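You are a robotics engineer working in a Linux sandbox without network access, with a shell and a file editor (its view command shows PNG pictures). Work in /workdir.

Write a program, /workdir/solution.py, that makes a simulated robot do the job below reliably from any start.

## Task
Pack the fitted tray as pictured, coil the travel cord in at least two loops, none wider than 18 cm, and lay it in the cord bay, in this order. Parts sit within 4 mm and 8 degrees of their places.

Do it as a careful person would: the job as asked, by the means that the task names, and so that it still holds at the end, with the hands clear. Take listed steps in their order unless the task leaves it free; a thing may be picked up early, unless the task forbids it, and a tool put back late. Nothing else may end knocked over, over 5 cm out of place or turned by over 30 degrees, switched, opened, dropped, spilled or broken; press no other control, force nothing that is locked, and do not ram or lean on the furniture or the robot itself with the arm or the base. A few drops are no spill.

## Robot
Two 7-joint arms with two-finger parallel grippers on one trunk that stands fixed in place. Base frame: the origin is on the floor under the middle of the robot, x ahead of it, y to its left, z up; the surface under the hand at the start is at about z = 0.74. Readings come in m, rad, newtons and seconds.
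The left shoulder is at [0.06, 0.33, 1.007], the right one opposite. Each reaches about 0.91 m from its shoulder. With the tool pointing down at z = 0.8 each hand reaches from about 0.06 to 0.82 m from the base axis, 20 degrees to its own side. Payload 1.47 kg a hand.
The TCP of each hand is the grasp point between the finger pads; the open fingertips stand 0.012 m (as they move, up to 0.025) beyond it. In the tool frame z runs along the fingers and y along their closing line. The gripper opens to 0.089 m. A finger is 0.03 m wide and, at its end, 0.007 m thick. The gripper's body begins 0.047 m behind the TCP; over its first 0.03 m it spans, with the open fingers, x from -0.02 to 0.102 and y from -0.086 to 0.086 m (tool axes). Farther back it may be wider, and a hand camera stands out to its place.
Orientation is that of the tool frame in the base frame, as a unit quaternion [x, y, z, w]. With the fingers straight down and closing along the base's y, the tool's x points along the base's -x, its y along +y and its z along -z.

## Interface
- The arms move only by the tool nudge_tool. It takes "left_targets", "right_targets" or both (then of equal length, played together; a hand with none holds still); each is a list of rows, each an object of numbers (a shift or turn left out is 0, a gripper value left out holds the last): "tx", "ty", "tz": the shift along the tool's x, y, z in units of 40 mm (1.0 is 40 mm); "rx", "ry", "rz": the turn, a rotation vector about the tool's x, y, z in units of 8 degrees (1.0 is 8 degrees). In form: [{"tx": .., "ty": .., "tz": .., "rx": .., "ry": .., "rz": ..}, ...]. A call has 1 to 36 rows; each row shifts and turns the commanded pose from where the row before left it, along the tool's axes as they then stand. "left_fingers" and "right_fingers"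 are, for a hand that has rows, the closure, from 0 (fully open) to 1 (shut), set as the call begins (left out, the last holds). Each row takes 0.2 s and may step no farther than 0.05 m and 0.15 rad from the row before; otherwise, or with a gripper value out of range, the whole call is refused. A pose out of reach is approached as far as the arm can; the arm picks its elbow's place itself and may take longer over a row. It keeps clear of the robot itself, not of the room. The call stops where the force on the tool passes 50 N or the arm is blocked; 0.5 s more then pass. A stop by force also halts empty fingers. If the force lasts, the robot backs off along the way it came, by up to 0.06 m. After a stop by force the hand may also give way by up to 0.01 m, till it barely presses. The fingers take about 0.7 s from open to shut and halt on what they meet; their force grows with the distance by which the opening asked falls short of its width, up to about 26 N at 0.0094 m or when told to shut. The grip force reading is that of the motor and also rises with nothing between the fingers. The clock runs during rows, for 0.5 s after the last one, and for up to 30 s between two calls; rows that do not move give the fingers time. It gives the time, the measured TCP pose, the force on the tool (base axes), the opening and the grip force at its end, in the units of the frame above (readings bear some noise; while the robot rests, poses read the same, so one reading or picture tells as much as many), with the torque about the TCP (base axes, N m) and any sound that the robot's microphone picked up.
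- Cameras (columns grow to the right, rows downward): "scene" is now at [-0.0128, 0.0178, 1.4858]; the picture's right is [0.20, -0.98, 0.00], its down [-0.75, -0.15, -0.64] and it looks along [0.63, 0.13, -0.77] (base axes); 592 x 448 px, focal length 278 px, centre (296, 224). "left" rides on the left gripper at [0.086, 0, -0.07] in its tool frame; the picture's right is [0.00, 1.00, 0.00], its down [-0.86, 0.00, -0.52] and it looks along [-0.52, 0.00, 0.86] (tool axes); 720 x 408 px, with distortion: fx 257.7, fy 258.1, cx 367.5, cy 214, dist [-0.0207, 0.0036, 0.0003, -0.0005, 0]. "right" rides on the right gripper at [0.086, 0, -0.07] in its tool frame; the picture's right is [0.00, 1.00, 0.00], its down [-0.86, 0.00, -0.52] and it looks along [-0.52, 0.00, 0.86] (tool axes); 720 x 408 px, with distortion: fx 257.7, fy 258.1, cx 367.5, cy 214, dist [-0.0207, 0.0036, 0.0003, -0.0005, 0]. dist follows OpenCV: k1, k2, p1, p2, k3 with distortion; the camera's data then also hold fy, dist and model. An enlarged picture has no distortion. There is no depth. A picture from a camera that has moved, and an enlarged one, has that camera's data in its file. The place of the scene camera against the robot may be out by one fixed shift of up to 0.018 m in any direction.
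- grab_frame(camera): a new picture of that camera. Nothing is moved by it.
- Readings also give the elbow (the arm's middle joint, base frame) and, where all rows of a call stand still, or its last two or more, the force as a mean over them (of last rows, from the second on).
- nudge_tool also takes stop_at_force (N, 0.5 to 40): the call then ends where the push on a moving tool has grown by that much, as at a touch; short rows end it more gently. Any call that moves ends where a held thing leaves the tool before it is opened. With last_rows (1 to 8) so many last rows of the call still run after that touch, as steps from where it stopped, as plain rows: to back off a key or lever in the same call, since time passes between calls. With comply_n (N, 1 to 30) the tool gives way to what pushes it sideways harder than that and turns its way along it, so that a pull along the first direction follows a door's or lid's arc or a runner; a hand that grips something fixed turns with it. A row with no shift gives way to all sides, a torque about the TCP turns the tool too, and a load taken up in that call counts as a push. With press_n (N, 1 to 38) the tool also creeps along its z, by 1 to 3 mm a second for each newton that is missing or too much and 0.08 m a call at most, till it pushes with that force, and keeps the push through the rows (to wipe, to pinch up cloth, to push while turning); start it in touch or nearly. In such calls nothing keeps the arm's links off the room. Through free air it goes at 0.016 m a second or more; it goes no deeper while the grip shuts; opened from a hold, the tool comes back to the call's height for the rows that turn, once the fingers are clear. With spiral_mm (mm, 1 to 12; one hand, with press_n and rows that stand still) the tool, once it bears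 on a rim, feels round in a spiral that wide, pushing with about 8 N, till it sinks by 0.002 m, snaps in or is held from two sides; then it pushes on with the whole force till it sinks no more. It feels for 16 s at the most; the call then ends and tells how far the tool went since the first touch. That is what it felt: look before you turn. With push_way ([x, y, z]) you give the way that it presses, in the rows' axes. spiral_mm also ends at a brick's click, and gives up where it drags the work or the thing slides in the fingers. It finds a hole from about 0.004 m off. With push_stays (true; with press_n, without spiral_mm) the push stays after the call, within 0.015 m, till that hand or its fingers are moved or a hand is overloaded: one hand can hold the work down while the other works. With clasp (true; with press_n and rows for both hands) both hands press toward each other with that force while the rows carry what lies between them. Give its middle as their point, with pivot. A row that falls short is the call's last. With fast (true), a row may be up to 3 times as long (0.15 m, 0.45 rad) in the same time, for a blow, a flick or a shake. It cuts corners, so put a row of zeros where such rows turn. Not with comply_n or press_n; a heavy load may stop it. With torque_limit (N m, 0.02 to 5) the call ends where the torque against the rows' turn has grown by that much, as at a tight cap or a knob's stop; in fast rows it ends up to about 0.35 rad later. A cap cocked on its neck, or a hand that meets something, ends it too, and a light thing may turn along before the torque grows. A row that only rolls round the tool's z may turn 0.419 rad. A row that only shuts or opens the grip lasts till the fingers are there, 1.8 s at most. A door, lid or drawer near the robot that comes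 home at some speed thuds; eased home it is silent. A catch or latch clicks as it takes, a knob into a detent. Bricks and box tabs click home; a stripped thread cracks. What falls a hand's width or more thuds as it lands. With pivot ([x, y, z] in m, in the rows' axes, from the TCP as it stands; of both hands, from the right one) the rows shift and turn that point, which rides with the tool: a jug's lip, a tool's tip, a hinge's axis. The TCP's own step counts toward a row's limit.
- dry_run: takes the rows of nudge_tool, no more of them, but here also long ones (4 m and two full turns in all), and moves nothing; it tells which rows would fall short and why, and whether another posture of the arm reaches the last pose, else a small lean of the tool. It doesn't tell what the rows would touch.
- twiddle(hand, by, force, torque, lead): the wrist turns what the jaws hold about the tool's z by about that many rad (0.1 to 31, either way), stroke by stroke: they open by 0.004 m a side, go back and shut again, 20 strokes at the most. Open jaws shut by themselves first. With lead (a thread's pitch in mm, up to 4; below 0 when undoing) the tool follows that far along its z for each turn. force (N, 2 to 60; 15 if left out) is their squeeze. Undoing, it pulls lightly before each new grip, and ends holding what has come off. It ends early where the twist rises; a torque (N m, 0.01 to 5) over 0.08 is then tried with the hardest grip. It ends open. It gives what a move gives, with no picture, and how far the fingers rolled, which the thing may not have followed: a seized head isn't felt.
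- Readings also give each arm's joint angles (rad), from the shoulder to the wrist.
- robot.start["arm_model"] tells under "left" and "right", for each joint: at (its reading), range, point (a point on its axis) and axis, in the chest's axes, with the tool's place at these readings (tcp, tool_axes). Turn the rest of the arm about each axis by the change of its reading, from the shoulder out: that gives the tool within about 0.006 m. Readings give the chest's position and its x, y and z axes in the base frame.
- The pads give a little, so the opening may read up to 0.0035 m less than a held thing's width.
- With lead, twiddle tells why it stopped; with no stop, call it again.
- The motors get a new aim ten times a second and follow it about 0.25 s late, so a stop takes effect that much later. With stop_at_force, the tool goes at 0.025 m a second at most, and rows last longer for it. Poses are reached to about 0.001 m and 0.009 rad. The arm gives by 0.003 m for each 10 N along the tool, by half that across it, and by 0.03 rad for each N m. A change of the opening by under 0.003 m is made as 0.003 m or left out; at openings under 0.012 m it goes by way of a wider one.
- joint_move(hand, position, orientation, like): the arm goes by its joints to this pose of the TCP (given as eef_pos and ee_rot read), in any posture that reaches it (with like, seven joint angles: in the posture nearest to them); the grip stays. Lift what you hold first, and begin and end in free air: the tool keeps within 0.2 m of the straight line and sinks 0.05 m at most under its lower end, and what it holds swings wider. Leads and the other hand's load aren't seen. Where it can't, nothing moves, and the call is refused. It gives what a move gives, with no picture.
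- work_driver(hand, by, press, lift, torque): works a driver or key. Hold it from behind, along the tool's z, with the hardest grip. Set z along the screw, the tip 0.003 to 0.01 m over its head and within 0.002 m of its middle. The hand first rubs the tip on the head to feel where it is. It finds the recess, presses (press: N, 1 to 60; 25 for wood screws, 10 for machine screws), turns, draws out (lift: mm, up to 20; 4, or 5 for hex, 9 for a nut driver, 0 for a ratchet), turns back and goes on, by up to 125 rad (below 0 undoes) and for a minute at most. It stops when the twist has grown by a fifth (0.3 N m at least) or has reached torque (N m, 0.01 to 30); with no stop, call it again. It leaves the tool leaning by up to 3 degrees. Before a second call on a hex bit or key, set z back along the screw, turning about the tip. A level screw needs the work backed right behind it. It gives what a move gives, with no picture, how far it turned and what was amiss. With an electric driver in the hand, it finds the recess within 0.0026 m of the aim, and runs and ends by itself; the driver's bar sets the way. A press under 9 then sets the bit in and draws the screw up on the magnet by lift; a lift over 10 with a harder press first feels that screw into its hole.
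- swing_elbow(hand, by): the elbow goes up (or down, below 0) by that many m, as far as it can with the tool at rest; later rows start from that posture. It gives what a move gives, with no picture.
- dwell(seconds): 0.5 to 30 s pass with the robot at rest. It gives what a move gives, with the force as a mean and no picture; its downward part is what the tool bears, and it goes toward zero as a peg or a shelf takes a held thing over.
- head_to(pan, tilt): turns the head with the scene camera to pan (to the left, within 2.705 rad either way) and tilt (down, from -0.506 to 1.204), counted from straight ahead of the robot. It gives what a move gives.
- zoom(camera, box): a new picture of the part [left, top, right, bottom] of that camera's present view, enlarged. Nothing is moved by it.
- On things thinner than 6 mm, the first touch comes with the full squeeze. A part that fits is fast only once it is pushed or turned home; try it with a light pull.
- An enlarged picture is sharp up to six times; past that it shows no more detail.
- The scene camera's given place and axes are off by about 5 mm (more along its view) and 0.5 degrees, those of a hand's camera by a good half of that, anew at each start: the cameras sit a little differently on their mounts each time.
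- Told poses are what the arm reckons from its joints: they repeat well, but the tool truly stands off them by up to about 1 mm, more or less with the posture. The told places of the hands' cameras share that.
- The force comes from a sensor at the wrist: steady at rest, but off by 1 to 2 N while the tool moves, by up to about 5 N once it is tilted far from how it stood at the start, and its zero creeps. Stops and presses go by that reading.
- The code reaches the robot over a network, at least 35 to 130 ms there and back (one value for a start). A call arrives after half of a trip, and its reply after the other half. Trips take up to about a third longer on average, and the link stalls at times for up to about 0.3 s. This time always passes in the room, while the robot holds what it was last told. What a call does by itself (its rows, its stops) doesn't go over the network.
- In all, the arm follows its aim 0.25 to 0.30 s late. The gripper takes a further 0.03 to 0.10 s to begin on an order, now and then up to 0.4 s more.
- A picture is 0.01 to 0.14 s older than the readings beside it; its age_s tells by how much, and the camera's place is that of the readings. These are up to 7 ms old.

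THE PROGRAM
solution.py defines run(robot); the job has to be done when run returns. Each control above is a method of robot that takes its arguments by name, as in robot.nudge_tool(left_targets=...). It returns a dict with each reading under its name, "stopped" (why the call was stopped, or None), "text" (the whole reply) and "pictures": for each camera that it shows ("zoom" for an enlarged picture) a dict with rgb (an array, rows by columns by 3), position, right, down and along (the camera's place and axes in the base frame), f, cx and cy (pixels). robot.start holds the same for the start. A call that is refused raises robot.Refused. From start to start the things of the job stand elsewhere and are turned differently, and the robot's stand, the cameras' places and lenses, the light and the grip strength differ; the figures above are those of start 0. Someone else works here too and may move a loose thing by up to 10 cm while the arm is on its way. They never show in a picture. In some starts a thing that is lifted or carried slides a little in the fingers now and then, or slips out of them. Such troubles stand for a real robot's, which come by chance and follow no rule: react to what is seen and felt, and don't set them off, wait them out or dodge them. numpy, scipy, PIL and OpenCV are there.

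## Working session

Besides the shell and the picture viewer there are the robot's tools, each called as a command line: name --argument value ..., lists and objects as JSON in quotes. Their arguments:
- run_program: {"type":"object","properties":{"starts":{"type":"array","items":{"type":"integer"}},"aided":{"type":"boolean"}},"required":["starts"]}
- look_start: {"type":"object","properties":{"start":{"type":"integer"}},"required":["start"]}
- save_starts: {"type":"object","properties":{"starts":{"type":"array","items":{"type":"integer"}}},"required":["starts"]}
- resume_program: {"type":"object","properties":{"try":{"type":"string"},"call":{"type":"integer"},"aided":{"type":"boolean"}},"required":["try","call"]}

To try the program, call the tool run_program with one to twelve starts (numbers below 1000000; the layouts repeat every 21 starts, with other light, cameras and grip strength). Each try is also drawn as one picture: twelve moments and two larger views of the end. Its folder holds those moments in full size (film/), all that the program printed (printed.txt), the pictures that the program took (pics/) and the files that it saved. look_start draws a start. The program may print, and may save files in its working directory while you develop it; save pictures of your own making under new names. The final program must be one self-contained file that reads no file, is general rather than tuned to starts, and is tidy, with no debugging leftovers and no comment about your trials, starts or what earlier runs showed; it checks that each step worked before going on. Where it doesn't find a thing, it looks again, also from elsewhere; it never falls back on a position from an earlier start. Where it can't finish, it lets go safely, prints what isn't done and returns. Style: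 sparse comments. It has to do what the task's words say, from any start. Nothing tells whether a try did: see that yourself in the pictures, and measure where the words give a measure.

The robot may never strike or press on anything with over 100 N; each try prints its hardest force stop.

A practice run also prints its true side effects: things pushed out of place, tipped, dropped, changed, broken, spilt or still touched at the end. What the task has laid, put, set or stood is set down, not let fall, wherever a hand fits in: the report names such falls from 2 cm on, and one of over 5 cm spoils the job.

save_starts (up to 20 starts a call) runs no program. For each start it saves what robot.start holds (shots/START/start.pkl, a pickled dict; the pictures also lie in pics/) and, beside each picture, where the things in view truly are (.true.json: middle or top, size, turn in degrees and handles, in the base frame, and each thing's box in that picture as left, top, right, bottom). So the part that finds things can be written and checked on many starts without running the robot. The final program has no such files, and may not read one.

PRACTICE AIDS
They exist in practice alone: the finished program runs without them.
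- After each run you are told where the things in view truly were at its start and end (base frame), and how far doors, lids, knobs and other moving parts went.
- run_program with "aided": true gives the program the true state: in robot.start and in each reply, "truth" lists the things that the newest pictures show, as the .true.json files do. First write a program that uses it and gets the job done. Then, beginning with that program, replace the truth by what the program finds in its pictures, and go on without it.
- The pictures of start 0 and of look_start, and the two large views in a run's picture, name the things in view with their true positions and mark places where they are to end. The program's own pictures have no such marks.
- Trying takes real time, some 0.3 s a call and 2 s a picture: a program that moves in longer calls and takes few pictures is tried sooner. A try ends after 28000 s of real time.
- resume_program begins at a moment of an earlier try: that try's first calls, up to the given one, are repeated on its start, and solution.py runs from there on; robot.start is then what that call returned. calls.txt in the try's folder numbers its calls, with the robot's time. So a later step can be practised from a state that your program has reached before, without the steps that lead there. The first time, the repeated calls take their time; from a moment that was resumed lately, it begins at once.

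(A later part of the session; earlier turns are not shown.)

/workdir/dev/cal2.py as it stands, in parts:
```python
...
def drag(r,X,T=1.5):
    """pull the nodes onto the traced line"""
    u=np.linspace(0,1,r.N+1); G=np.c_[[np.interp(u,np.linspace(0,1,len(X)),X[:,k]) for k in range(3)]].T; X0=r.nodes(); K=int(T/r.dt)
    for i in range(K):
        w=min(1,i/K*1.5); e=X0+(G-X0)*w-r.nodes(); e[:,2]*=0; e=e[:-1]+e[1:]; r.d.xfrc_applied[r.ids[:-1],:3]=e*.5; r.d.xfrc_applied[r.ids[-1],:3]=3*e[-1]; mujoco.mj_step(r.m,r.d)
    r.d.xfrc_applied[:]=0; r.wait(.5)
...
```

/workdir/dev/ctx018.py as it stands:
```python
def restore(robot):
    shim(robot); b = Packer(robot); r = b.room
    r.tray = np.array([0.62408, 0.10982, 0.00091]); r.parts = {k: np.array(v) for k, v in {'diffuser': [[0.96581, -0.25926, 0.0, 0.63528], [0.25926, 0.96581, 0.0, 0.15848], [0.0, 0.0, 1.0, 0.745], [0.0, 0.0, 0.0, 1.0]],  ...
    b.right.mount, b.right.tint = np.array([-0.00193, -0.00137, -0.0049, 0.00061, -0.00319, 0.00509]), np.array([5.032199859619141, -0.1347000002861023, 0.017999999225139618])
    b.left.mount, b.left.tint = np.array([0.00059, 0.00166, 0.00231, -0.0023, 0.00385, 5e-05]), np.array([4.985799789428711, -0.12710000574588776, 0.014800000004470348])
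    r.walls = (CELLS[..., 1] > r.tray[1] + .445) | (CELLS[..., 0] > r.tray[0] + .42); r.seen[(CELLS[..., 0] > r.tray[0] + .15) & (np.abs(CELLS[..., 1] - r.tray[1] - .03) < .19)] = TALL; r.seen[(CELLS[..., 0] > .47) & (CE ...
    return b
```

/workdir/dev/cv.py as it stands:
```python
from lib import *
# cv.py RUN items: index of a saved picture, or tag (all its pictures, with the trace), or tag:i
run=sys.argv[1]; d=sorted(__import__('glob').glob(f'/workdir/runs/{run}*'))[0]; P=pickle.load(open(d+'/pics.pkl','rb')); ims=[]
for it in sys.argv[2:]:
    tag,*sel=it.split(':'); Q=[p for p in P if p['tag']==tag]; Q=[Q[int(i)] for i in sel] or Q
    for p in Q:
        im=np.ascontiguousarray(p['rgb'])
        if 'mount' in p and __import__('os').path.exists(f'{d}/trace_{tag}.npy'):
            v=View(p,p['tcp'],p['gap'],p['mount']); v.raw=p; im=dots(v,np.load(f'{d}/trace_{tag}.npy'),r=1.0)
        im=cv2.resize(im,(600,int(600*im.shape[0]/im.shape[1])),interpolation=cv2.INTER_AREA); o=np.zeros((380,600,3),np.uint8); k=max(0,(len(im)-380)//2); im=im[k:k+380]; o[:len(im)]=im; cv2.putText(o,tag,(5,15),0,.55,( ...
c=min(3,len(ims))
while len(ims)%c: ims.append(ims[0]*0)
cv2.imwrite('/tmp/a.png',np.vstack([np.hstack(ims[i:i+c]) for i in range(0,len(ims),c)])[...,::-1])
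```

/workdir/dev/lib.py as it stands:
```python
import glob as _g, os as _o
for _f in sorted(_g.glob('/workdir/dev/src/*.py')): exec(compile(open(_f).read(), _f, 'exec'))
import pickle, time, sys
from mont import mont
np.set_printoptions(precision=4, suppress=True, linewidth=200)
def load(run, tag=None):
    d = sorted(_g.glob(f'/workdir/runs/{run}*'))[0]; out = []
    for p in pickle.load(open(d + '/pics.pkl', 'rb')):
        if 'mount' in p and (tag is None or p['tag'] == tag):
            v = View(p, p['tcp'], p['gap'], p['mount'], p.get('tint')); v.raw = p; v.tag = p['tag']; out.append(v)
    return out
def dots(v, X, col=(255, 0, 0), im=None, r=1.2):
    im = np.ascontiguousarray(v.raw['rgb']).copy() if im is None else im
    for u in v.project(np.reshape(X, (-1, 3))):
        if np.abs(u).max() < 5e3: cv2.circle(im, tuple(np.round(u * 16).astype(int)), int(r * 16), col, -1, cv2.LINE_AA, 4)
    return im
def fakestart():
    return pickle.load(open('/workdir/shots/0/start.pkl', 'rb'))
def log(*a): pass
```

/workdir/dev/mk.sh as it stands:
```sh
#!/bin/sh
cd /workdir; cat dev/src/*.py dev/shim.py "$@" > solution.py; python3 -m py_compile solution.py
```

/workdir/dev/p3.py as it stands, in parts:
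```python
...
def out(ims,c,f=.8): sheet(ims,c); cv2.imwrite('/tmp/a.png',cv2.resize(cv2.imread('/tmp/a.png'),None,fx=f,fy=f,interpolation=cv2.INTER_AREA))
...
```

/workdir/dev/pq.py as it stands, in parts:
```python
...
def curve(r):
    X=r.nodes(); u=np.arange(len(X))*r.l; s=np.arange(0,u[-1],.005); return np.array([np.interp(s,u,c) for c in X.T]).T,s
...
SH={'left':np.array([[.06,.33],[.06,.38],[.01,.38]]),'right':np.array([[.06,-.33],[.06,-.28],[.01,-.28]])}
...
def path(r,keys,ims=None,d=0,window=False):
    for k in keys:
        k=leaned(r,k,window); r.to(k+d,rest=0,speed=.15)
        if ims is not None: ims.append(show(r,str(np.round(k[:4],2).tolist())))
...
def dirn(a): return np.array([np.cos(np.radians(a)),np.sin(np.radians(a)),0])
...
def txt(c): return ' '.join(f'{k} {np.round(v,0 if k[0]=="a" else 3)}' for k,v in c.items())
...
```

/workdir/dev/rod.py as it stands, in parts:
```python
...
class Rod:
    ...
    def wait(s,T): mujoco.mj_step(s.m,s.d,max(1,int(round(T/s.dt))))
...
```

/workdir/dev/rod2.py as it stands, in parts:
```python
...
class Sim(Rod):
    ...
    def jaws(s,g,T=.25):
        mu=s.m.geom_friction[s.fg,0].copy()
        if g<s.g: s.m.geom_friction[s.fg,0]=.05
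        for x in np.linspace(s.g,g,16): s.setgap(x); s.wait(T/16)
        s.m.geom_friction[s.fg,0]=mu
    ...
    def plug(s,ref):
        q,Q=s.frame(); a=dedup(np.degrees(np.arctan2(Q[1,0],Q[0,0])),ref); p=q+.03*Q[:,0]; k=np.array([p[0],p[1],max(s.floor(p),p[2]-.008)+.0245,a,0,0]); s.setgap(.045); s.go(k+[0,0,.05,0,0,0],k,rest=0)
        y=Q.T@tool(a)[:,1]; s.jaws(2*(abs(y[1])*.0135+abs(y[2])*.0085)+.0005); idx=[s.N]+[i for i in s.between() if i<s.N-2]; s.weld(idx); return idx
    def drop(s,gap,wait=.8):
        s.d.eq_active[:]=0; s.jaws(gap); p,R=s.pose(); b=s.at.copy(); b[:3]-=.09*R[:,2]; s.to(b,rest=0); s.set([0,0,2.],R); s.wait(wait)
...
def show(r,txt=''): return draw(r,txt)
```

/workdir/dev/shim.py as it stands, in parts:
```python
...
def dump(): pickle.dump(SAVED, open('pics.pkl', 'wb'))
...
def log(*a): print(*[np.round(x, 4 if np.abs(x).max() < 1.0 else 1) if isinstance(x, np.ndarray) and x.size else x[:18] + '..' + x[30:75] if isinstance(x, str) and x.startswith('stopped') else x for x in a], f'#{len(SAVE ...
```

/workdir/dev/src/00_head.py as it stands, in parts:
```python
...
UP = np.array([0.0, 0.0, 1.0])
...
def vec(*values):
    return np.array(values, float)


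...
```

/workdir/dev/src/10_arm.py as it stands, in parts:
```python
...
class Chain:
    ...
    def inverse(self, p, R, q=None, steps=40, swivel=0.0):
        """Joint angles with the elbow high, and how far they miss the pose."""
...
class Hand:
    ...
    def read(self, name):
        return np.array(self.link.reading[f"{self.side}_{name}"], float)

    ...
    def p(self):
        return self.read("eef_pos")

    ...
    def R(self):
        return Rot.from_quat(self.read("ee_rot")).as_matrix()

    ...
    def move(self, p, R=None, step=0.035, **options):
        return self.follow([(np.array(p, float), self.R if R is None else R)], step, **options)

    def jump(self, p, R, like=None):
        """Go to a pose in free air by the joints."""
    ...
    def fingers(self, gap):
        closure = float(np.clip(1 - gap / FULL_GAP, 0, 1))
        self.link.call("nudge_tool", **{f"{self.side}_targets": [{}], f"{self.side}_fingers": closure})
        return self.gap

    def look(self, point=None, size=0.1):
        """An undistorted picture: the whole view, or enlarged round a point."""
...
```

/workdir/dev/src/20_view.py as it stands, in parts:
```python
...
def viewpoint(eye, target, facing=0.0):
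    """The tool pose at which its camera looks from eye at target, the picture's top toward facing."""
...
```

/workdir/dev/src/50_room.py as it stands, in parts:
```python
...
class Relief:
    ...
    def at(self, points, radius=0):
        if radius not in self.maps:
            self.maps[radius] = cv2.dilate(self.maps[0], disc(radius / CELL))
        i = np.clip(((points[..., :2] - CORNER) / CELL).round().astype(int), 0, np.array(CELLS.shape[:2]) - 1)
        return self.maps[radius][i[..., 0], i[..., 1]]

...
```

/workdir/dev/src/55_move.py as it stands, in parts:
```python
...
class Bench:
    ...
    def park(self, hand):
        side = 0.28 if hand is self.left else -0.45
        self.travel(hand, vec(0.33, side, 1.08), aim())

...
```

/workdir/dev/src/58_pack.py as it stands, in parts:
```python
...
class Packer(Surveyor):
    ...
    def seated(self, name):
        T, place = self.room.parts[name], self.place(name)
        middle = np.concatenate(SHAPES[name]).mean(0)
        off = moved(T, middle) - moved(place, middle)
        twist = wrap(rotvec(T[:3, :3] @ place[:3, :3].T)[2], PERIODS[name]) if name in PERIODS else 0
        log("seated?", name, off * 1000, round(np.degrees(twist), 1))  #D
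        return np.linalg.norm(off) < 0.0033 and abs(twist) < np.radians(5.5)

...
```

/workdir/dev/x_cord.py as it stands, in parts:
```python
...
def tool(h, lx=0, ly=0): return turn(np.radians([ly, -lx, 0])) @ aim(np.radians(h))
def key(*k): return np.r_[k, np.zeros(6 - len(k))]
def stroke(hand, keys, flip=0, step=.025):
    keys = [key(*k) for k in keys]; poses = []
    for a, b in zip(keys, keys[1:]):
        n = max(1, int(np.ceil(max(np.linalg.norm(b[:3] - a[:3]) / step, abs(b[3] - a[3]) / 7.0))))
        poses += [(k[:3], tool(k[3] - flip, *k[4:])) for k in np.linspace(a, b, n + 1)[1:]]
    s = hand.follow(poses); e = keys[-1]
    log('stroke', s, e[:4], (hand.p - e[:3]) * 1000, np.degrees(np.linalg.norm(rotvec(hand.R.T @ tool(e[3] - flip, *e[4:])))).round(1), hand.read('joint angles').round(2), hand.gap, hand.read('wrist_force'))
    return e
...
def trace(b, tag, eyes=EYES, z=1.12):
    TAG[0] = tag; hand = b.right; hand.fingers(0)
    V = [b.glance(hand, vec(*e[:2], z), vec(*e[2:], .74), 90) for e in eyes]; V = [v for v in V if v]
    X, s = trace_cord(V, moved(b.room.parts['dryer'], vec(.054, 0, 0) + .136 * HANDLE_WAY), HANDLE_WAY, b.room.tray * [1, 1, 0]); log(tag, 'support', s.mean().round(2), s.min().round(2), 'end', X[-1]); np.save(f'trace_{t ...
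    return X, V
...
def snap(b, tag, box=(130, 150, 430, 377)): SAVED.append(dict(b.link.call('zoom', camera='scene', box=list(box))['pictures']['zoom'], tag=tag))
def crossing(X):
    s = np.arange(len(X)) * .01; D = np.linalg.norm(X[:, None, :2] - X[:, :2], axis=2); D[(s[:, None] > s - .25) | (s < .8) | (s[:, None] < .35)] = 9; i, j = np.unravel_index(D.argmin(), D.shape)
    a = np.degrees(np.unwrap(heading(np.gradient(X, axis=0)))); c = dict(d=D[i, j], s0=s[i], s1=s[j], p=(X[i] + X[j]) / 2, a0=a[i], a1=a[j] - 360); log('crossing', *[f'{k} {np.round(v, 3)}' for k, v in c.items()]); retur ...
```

```bash
cd /workdir && cat >> dev/x_cord.py <<'E'
def watch(b, tag, size=.42):
    TAG[0] = tag; b.right.look(vec(.56, .0, .8), size)
def pinch(b, c, th, gap=.05, z=.765):
    L = b.left; k = key(*c['p'][:2], z, th); R = tool(th - 180); q, m = L.chain.inverse(k[:3] + .08 * UP, R, L.chain.inverse(k[:3], tool(-200))[0], 120, 1.0); log('q', q, m)
    L.jump(k[:3] + .08 * UP, R, q[0]); L.fingers(gap); TAG[0] = 'pinch'; L.look(c['p'], .12); s = L.move(k[:3], stop_at_force=8); L.look(c['p'], .1); L.fingers(.025); L.fingers(0); L.look(c['p'], .1)
    log('pinched', s, L.gap, L.read('gripper_force'), L.read('joint angles'), L.read('wrist_force')); return k
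E
cat > dev/e_p2.py <<'E'
def run(robot):
    b = restore(robot); R, L = b.right, b.left
    try:
        X, V = trace(b, 'c', ((.42, -.25, .42, -.25), (.62, -.15, .5, -.12), (.33, -.15, .42, -.1), (.45, .1, .45, .13))); c = crossing(X); R.jump(*viewpoint(vec(.5, -.45, 1.12), vec(.56, 0, .8), 1.5))
        k = pinch(b, c, -68)
        for keys in ([k + key(0, 0, .04), (.44, -.17, .85, -50), (.58, -.14, .87, 15)], [(.604, .029, .938, 152, -8, -2)], [(.479, -.002, .91, 142, -15, -4)], [(.56, .049, .921, 280, -4, 0)], [(.483, .056, .821, 334, -3, -1)], [(.555, -.045, .776, 334, -2.6, -1.3)]):
            k = stroke(L, [k, *keys], 180, .02); watch(b, 'w')
        L.fingers(.012); L.fingers(.02); watch(b, 'w'); L.move(L.p - .04 * L.R[:, 2], step=.005); L.move(L.p + .08 * UP); watch(b, 'w'); b.park(L); snap(b, 'end', (250, 150, 370, 241))
        trace(b, 'd', ((.56, -.08, .586, .012), (.5, .05, .586, .012), (.66, .0, .586, .012), (.55, .1, .586, .012)), 1.0)
    except Trouble as t: print('gave up', t)
    finally: dump()
E
sh dev/mk.sh dev/ctx018.py dev/x_cord.py dev/e_p2.py; tail -1 runs/020_start1/calls.txt
```

```text
357 608.1 s zoom
```

resume_program --try "runs/020_start1" --call 357 --aided true

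```text
start 1: the program ran to its end; ended at 664 s after 37 calls; force stops 0; side effects: none; picture: runs/021_start1/film.png
truly, at the start (base frame, m): blue travel dryer middle [0.731, 0.453, 0.761], turned -92.0 degrees; diffuser bowl middle [0.622, -0.186, 0.768], turned -131.0 degrees; styling nozzle middle [0.857, -0.168, 0.767], turned 81.0 degrees; plug adapter middle [0.474, -0.304, 0.76], turned -165.0 degrees; heat spray middle [0.68, -0.355, 0.775], turned -170.0 degrees; round brush middle [0.755, -0.218, 0.755], turned -90.0 degrees; heat spray cap middle [0.633, -0.273, 0.752], turned 91.0 degrees; travel cord middle [0.511, 0.257, 0.743]; cord bay top [0.586, 0.012, 0.745], turned -90.0 degrees; motor carrier middle [0.6, -0.43, 0.752], turned -90.0 degrees; lint filter middle [0.5, -0.44, 0.749], turned -90.0 degrees; fitted tray middle [0.625, 0.11, 0.762], turned -90.0 degrees; mica sleeve middle [0.7, -0.44, 0.771], turned -90.0 degrees; travel dryer plug middle [0.464, -0.223, 0.748], turned -180.0 degrees; fan rotor middle [0.6, -0.53, 0.753], turned -90.0 degrees; filter cap middle [0.5, -0.53, 0.752], turned -90.0 degrees
truly, at the end (base frame, m): blue travel dryer middle [0.595, 0.197, 0.781], turned -89.0 degrees; diffuser bowl middle [0.635, 0.159, 0.773], turned -116.0 degrees; styling nozzle middle [0.716, 0.26, 0.772], turned 90.0 degrees; plug adapter middle [0.715, 0.194, 0.765], turned -90.0 degrees; heat spray middle [0.715, 0.138, 0.78], turned -112.0 degrees; round brush middle [0.712, 0.013, 0.761], turned -90.0 degrees; heat spray cap middle [0.715, 0.138, 0.807], turned 120.0 degrees; travel cord middle [0.425, 0.023, 0.755]; cord bay top [0.586, 0.012, 0.745], turned -90.0 degrees; fitted tray middle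 [0.625, 0.11, 0.762], turned -90.0 degrees; travel dryer plug middle [0.362, -0.03, 0.753], turned 104.0 degrees; lint filter middle [0.5, -0.44, 0.749], turned -90.0 degrees; motor carrier middle [0.6, -0.43, 0.752], turned -90.0 degrees; filter cap middle [0.5, -0.53, 0.752], turned -90.0 degrees; mica sleeve middle [0.7, -0.44, 0.771], turned -90.0 degrees; fan rotor middle [0.6, -0.53, 0.753], turned -90.0 degrees
gave up there is no clear way for the left hand
```

```bash
cd /workdir && cat runs/021_start1/log.txt; python3 dev/cv.py 021 pinch w end
```

```text
c support 0.69 0.53 end [ 0.3767 -0.1239  0.7556] #4
crossing d 0.002 s0 0.68 s1 1.07 p [ 0.391 -0.097  0.752] a0 -52.312 a1 -131.276 #4
q [[ 0.   0.6  1.   1.9 -0.6  1.  -3. ]] [0.] #4
pinched stopped in row 3 (..the force on the tool changed by as much as w 0.0 20.0 [ 0.1  0.7  0.9  1.9 -0.7  0.9 -2.9] [ 0.   0.3 -0.6] #7
stroke None [ 0.6 -0.1  0.9 15. ] [-0.3  0.7 -0.5] 0.4 [ 0.5  1.   0.6  0.8 -0.5  1.4 -2. ] 0.0 [ 0.2  0.4 -0.2] #7
stroke None [  0.6   0.    0.9 152. ] [ 0.9 -0.4  0.7] 0.3 [ 0.3  0.7  0.2  1.2 -0.   1.4  0. ] 0.0 [ 0.1  0.4 -0.4] #8
stroke None [  0.5  -0.    0.9 142. ] [0.  0.1 0.1] 0.3 [ 0.3  0.4  0.3  1.7  0.1  1.3 -0.1] 0.0 [ 0.   0.5 -0.3] #9
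stroke None [  0.6   0.    0.9 280. ] [ 0.   0.  -0.2] 0.5 [ 0.6  0.4 -0.1  1.6  0.1  1.2  2.2] 0.0 [ 0.3  0.1 -0.2] #10
stroke None [  0.5   0.1   0.8 334. ] [-1.1  0.5  0.6] 0.3 [ 1.   0.4 -0.4  2.   0.3  0.8  3.1] 0.0 [-0.4  0.2 -0.7] #11
stroke None [  0.6  -0.    0.8 334. ] [ 0.3  0.3 -0.5] 0.3 [ 1.   0.8 -0.4  1.5  0.4  1.   3.1] 0.0 [0.1 0.3 0. ] #12
```

View /tmp/a.png

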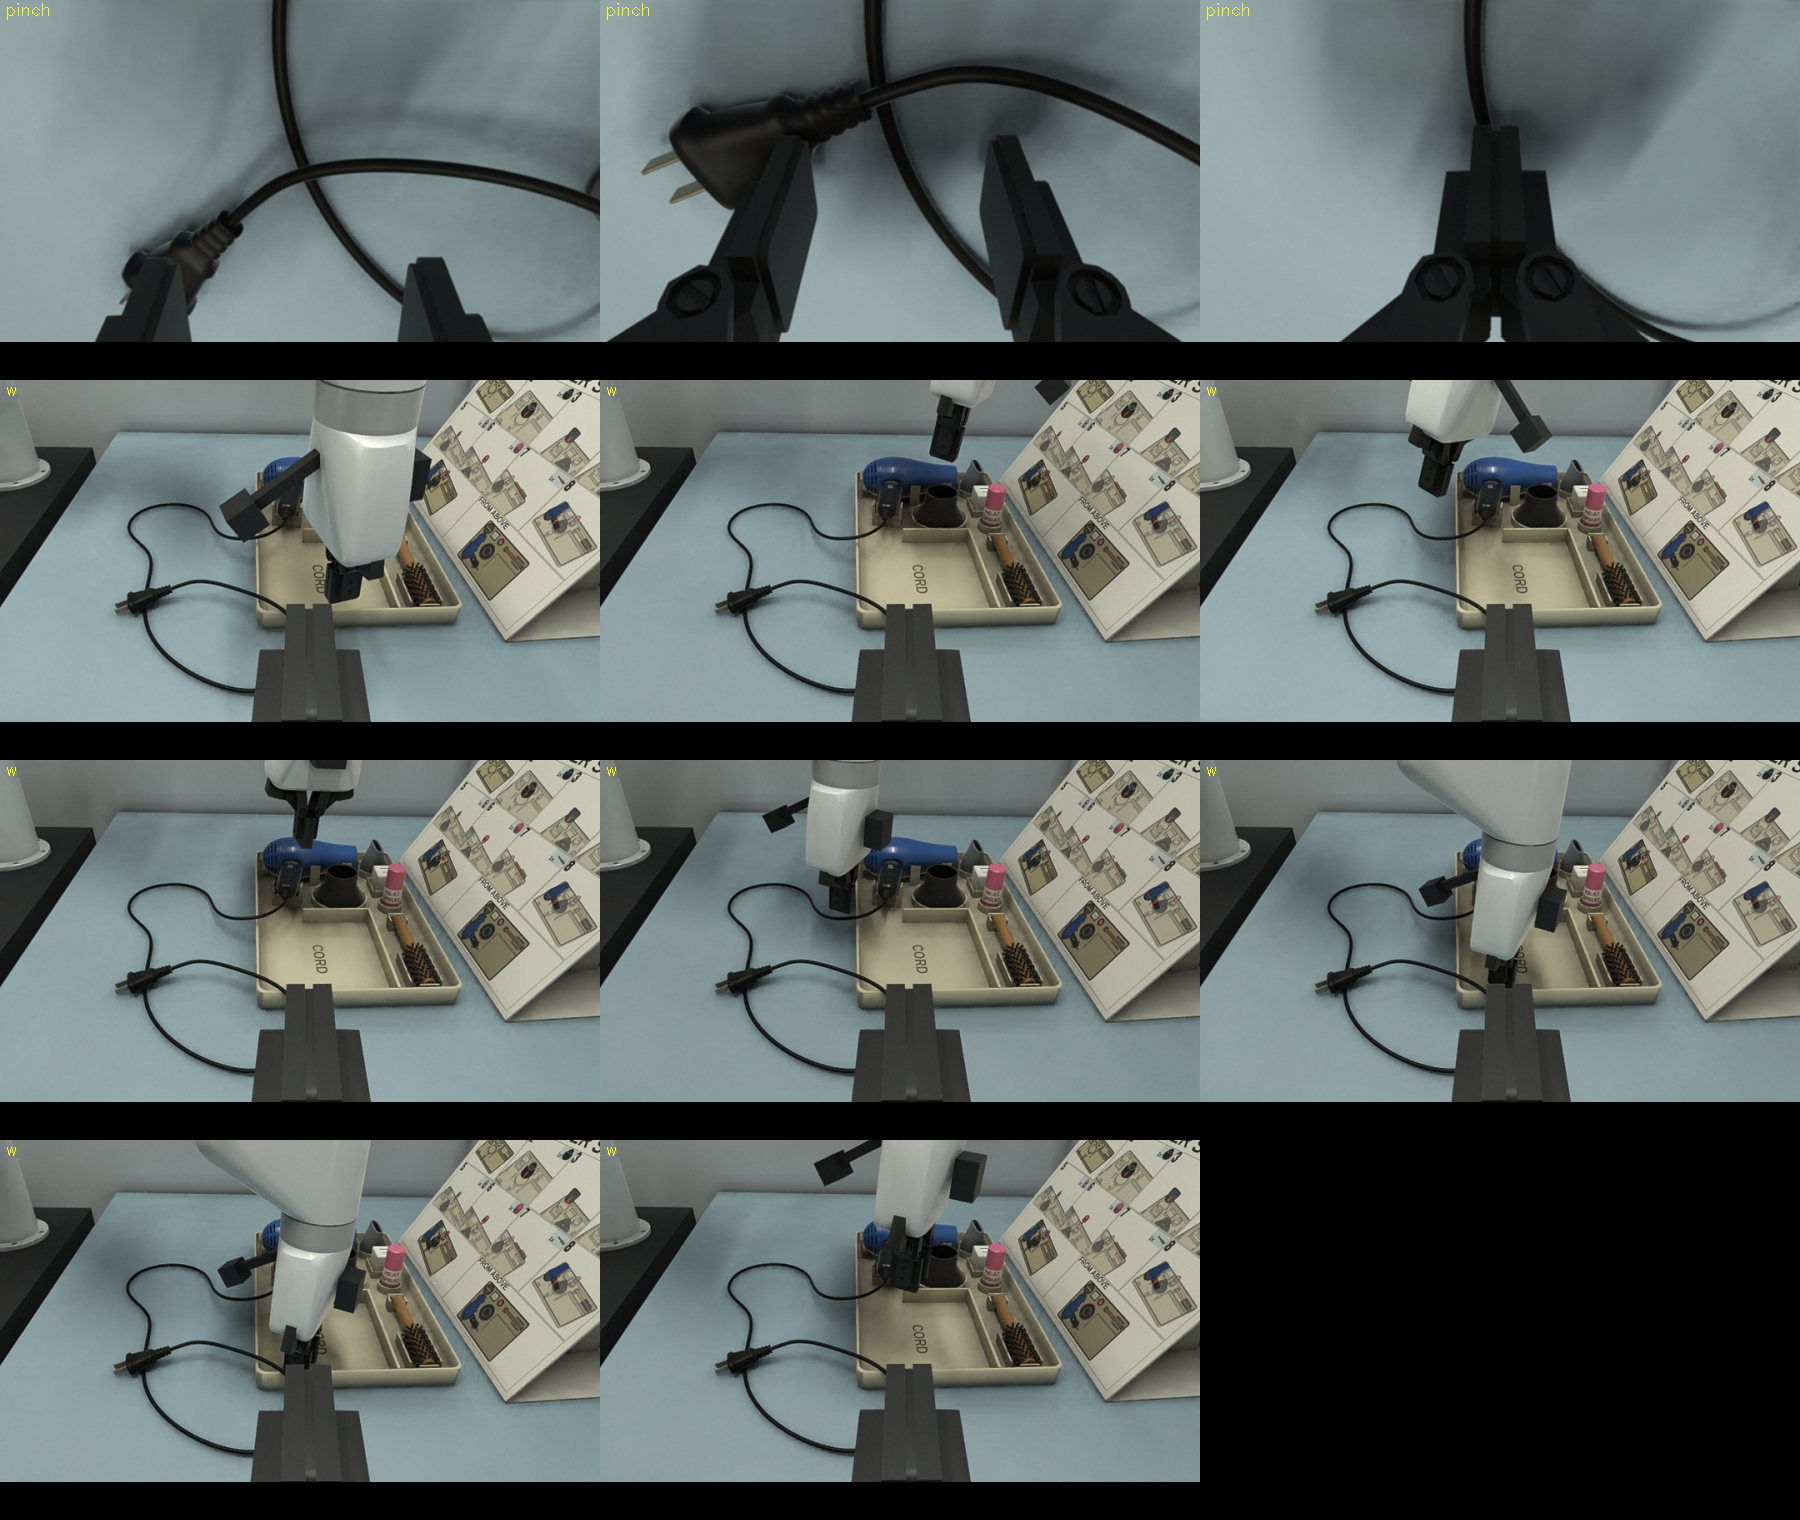

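```bash
cd /workdir
cat > dev/l1.py <<'E'
from h1 import *
TA=np.load('runs/019_start1/trace_a.npy')
def world4(seed,spread=1.):
    g=np.random.default_rng(seed); e=lambda v:np.exp(g.normal()*v*spread); n=lambda v:g.normal()*v*spread
    r=Sim(Lg=.142*e(.06),gj=1.4*e(.2),mu=.44*e(.12),mutray=.45*e(.2),muc=.7*e(.25),mplug=.024*e(.25),dr=(-.03+n(.1),-.24+n(.08),-.115+n(.04)),dz=-.001,drop=.029,lscale=1.013+n(.005),mroot=1.9,tau=.032,N=40 if spread==0 else int(g.integers(38,43))); seated(r); r.sh=SH['right'][seed%3]
    if seed%2==0: drag(r,TA,2.5)
    return r
def slow(r,gap=.07): r.d.eq_active[:]=0; r.jaws(gap,.6); r.drop(gap,.5)
def lay(r,A,ims=None):
    r.plug(-60); path(r,[r.at+[0,0,.04,0,0,0]]); path(r,A,ims); slow(r)
if __name__=='__main__':
    ims=[]
    for seed,A in enumerate(([[.30,-.78,1.12,-90],[.24,-.50,1.0,-70],[.36,-.38,.88,-30],[.60,-.30,.80,10],[.72,-.22,.7665,40]],
        [[.30,-.80,1.15,-90],[.15,-.45,1.2,-70],[.25,-.30,1.0,-10],[.50,-.28,.88,10],[.72,-.22,.7665,40]],
        [[.30,-.82,1.05,-90],[.25,-.6,.9,-60],[.40,-.45,.86,-10],[.60,-.33,.82,30],[.72,-.2,.7665,60]],
        [[.40,-.60,1.45,-90],[.25,-.3,1.35,-40],[.30,-.25,1.1,0],[.55,-.25,.9,20],[.72,-.2,.7665,50]])):
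        r=world4(seed); I=[]; lay(r,A,I); r.plug(40); path(r,[r.at+[0,0,.03,0,0,0],[.70,-.12,.82,130],[.58,-.07,.83,200],[.48,-.11,.81,250]]); I.append(show(r))
        for k in range(3):
            X,s=curve(r); i=int(.61/.005); t=X[i+4]-X[i-4]; a0=np.degrees(np.arctan2(t[1],t[0])); a1=a0+360-55; p=X[i]+(.07+.03)*dirn(a1); path(r,[[p[0],p[1],.785 if k<2 else .7665,a1]]); r.wait(.1)
        I.append(show(r,str(r.at[:4].round(2)))); slow(r); I.append(show(r)); print(txt(crossing(r))); ims+=I
    out(ims,8)
E
python3 dev/l1.py
```

```text
d 0.002 s0 0.625 s1 1.05 tail 0.045 p [ 0.357 -0.055  0.746] a0 -69.0 a1 -148.0 dz 0.007 z 0.773
d 0.001 s0 0.62 s1 1.05 tail 0.055 p [ 0.359 -0.097  0.746] a0 -67.0 a1 -142.0 dz 0.007 z 0.772
d 0.002 s0 0.62 s1 1.05 tail 0.05 p [ 0.358 -0.096  0.746] a0 -68.0 a1 -138.0 dz 0.007 z 0.772
d 0.001 s0 0.615 s1 1.07 tail 0.05 p [ 0.356 -0.109  0.746] a0 -68.0 a1 -134.0 dz 0.007 z 0.772
```

View /tmp/a.png

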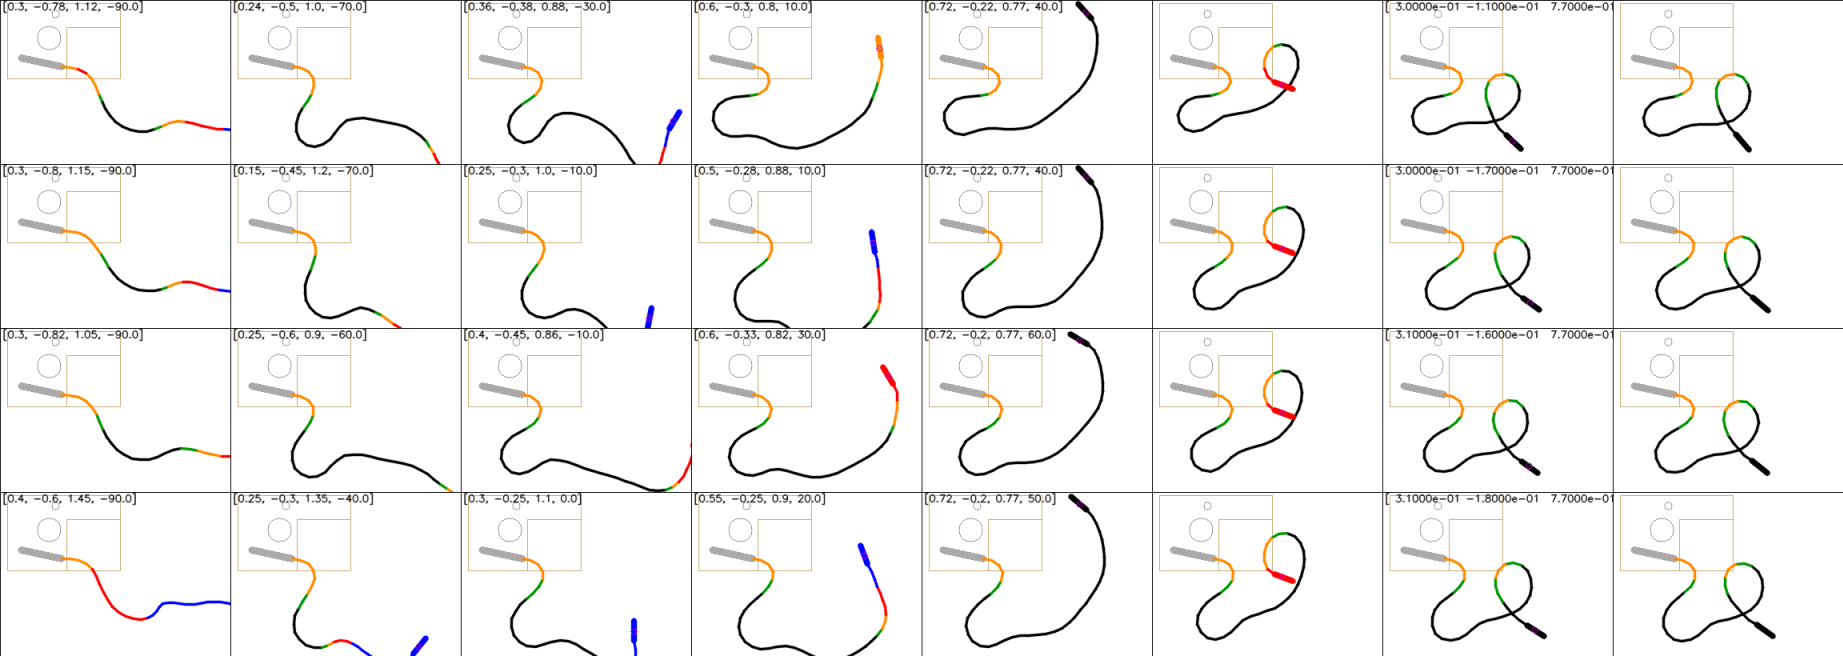

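```bash
cd /workdir && ls && ls dev dev/src && wc -l dev/src/*
```

```text
MUJOCO_LOG.TXT
__pycache__
dev
pics
runs
shots
solution.py
start0
tab.py
dev:
P1.pkl
P2cam.pkl
P2tcp.pkl
P3avgavg.pkl
P3camcam.pkl
P3camtcp.pkl
P3tcpcam.pkl
P3tcptcp.pkl
base.py
cal2.py
cal3.py
cal4.py
cma.py
cord0.npy
cordlen.py
ctx018.py
cv.py
data.py
e_flip.py
e_p1.py
e_p2.py
e_pack.py
e_rel.py
e_survey.py
e_win.py
exp.py
fit.py
fit3.npy
h1.py
h2.py
h3.py
h3_best.txt
h3v.py
h4.py
kin.py
l1.py
layouts.py
lib.py
mk.sh
mont.py
opt_A.npy
opt_B.npy
p2.py
p2_0.58.npy
p2view.py
p3.py
parts1.py
parts2.py
pq.py
pv.py
rod.py
rod2.py
rodcal.py
rodfit.npy
rodview.py
seq.py
seqview.py
shape.py
shim.py
src
t_carve.py
t_find.py
t_flip.py
t_ik.py
t_plan.py
t_spot.py
t_sw.py
t_tr.py
tray1.py
tray2.py
tray3.py
w3.py
wind.py
wind2.py
x_cord.py

dev/src:
00_head.py
10_arm.py
20_view.py
30_fit.py
35_tray.py
40_parts.py
45_find.py
50_room.py
55_move.py
57_look.py
58_pack.py
60_trace.py
   62 dev/src/00_head.py
  150 dev/src/10_arm.py
   81 dev/src/20_view.py
   43 dev/src/30_fit.py
  112 dev/src/35_tray.py
  103 dev/src/40_parts.py
  127 dev/src/45_find.py
  115 dev/src/50_room.py
   86 dev/src/55_move.py
  133 dev/src/57_look.py
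  218 dev/src/58_pack.py
   60 dev/src/60_trace.py
 1290 total
```

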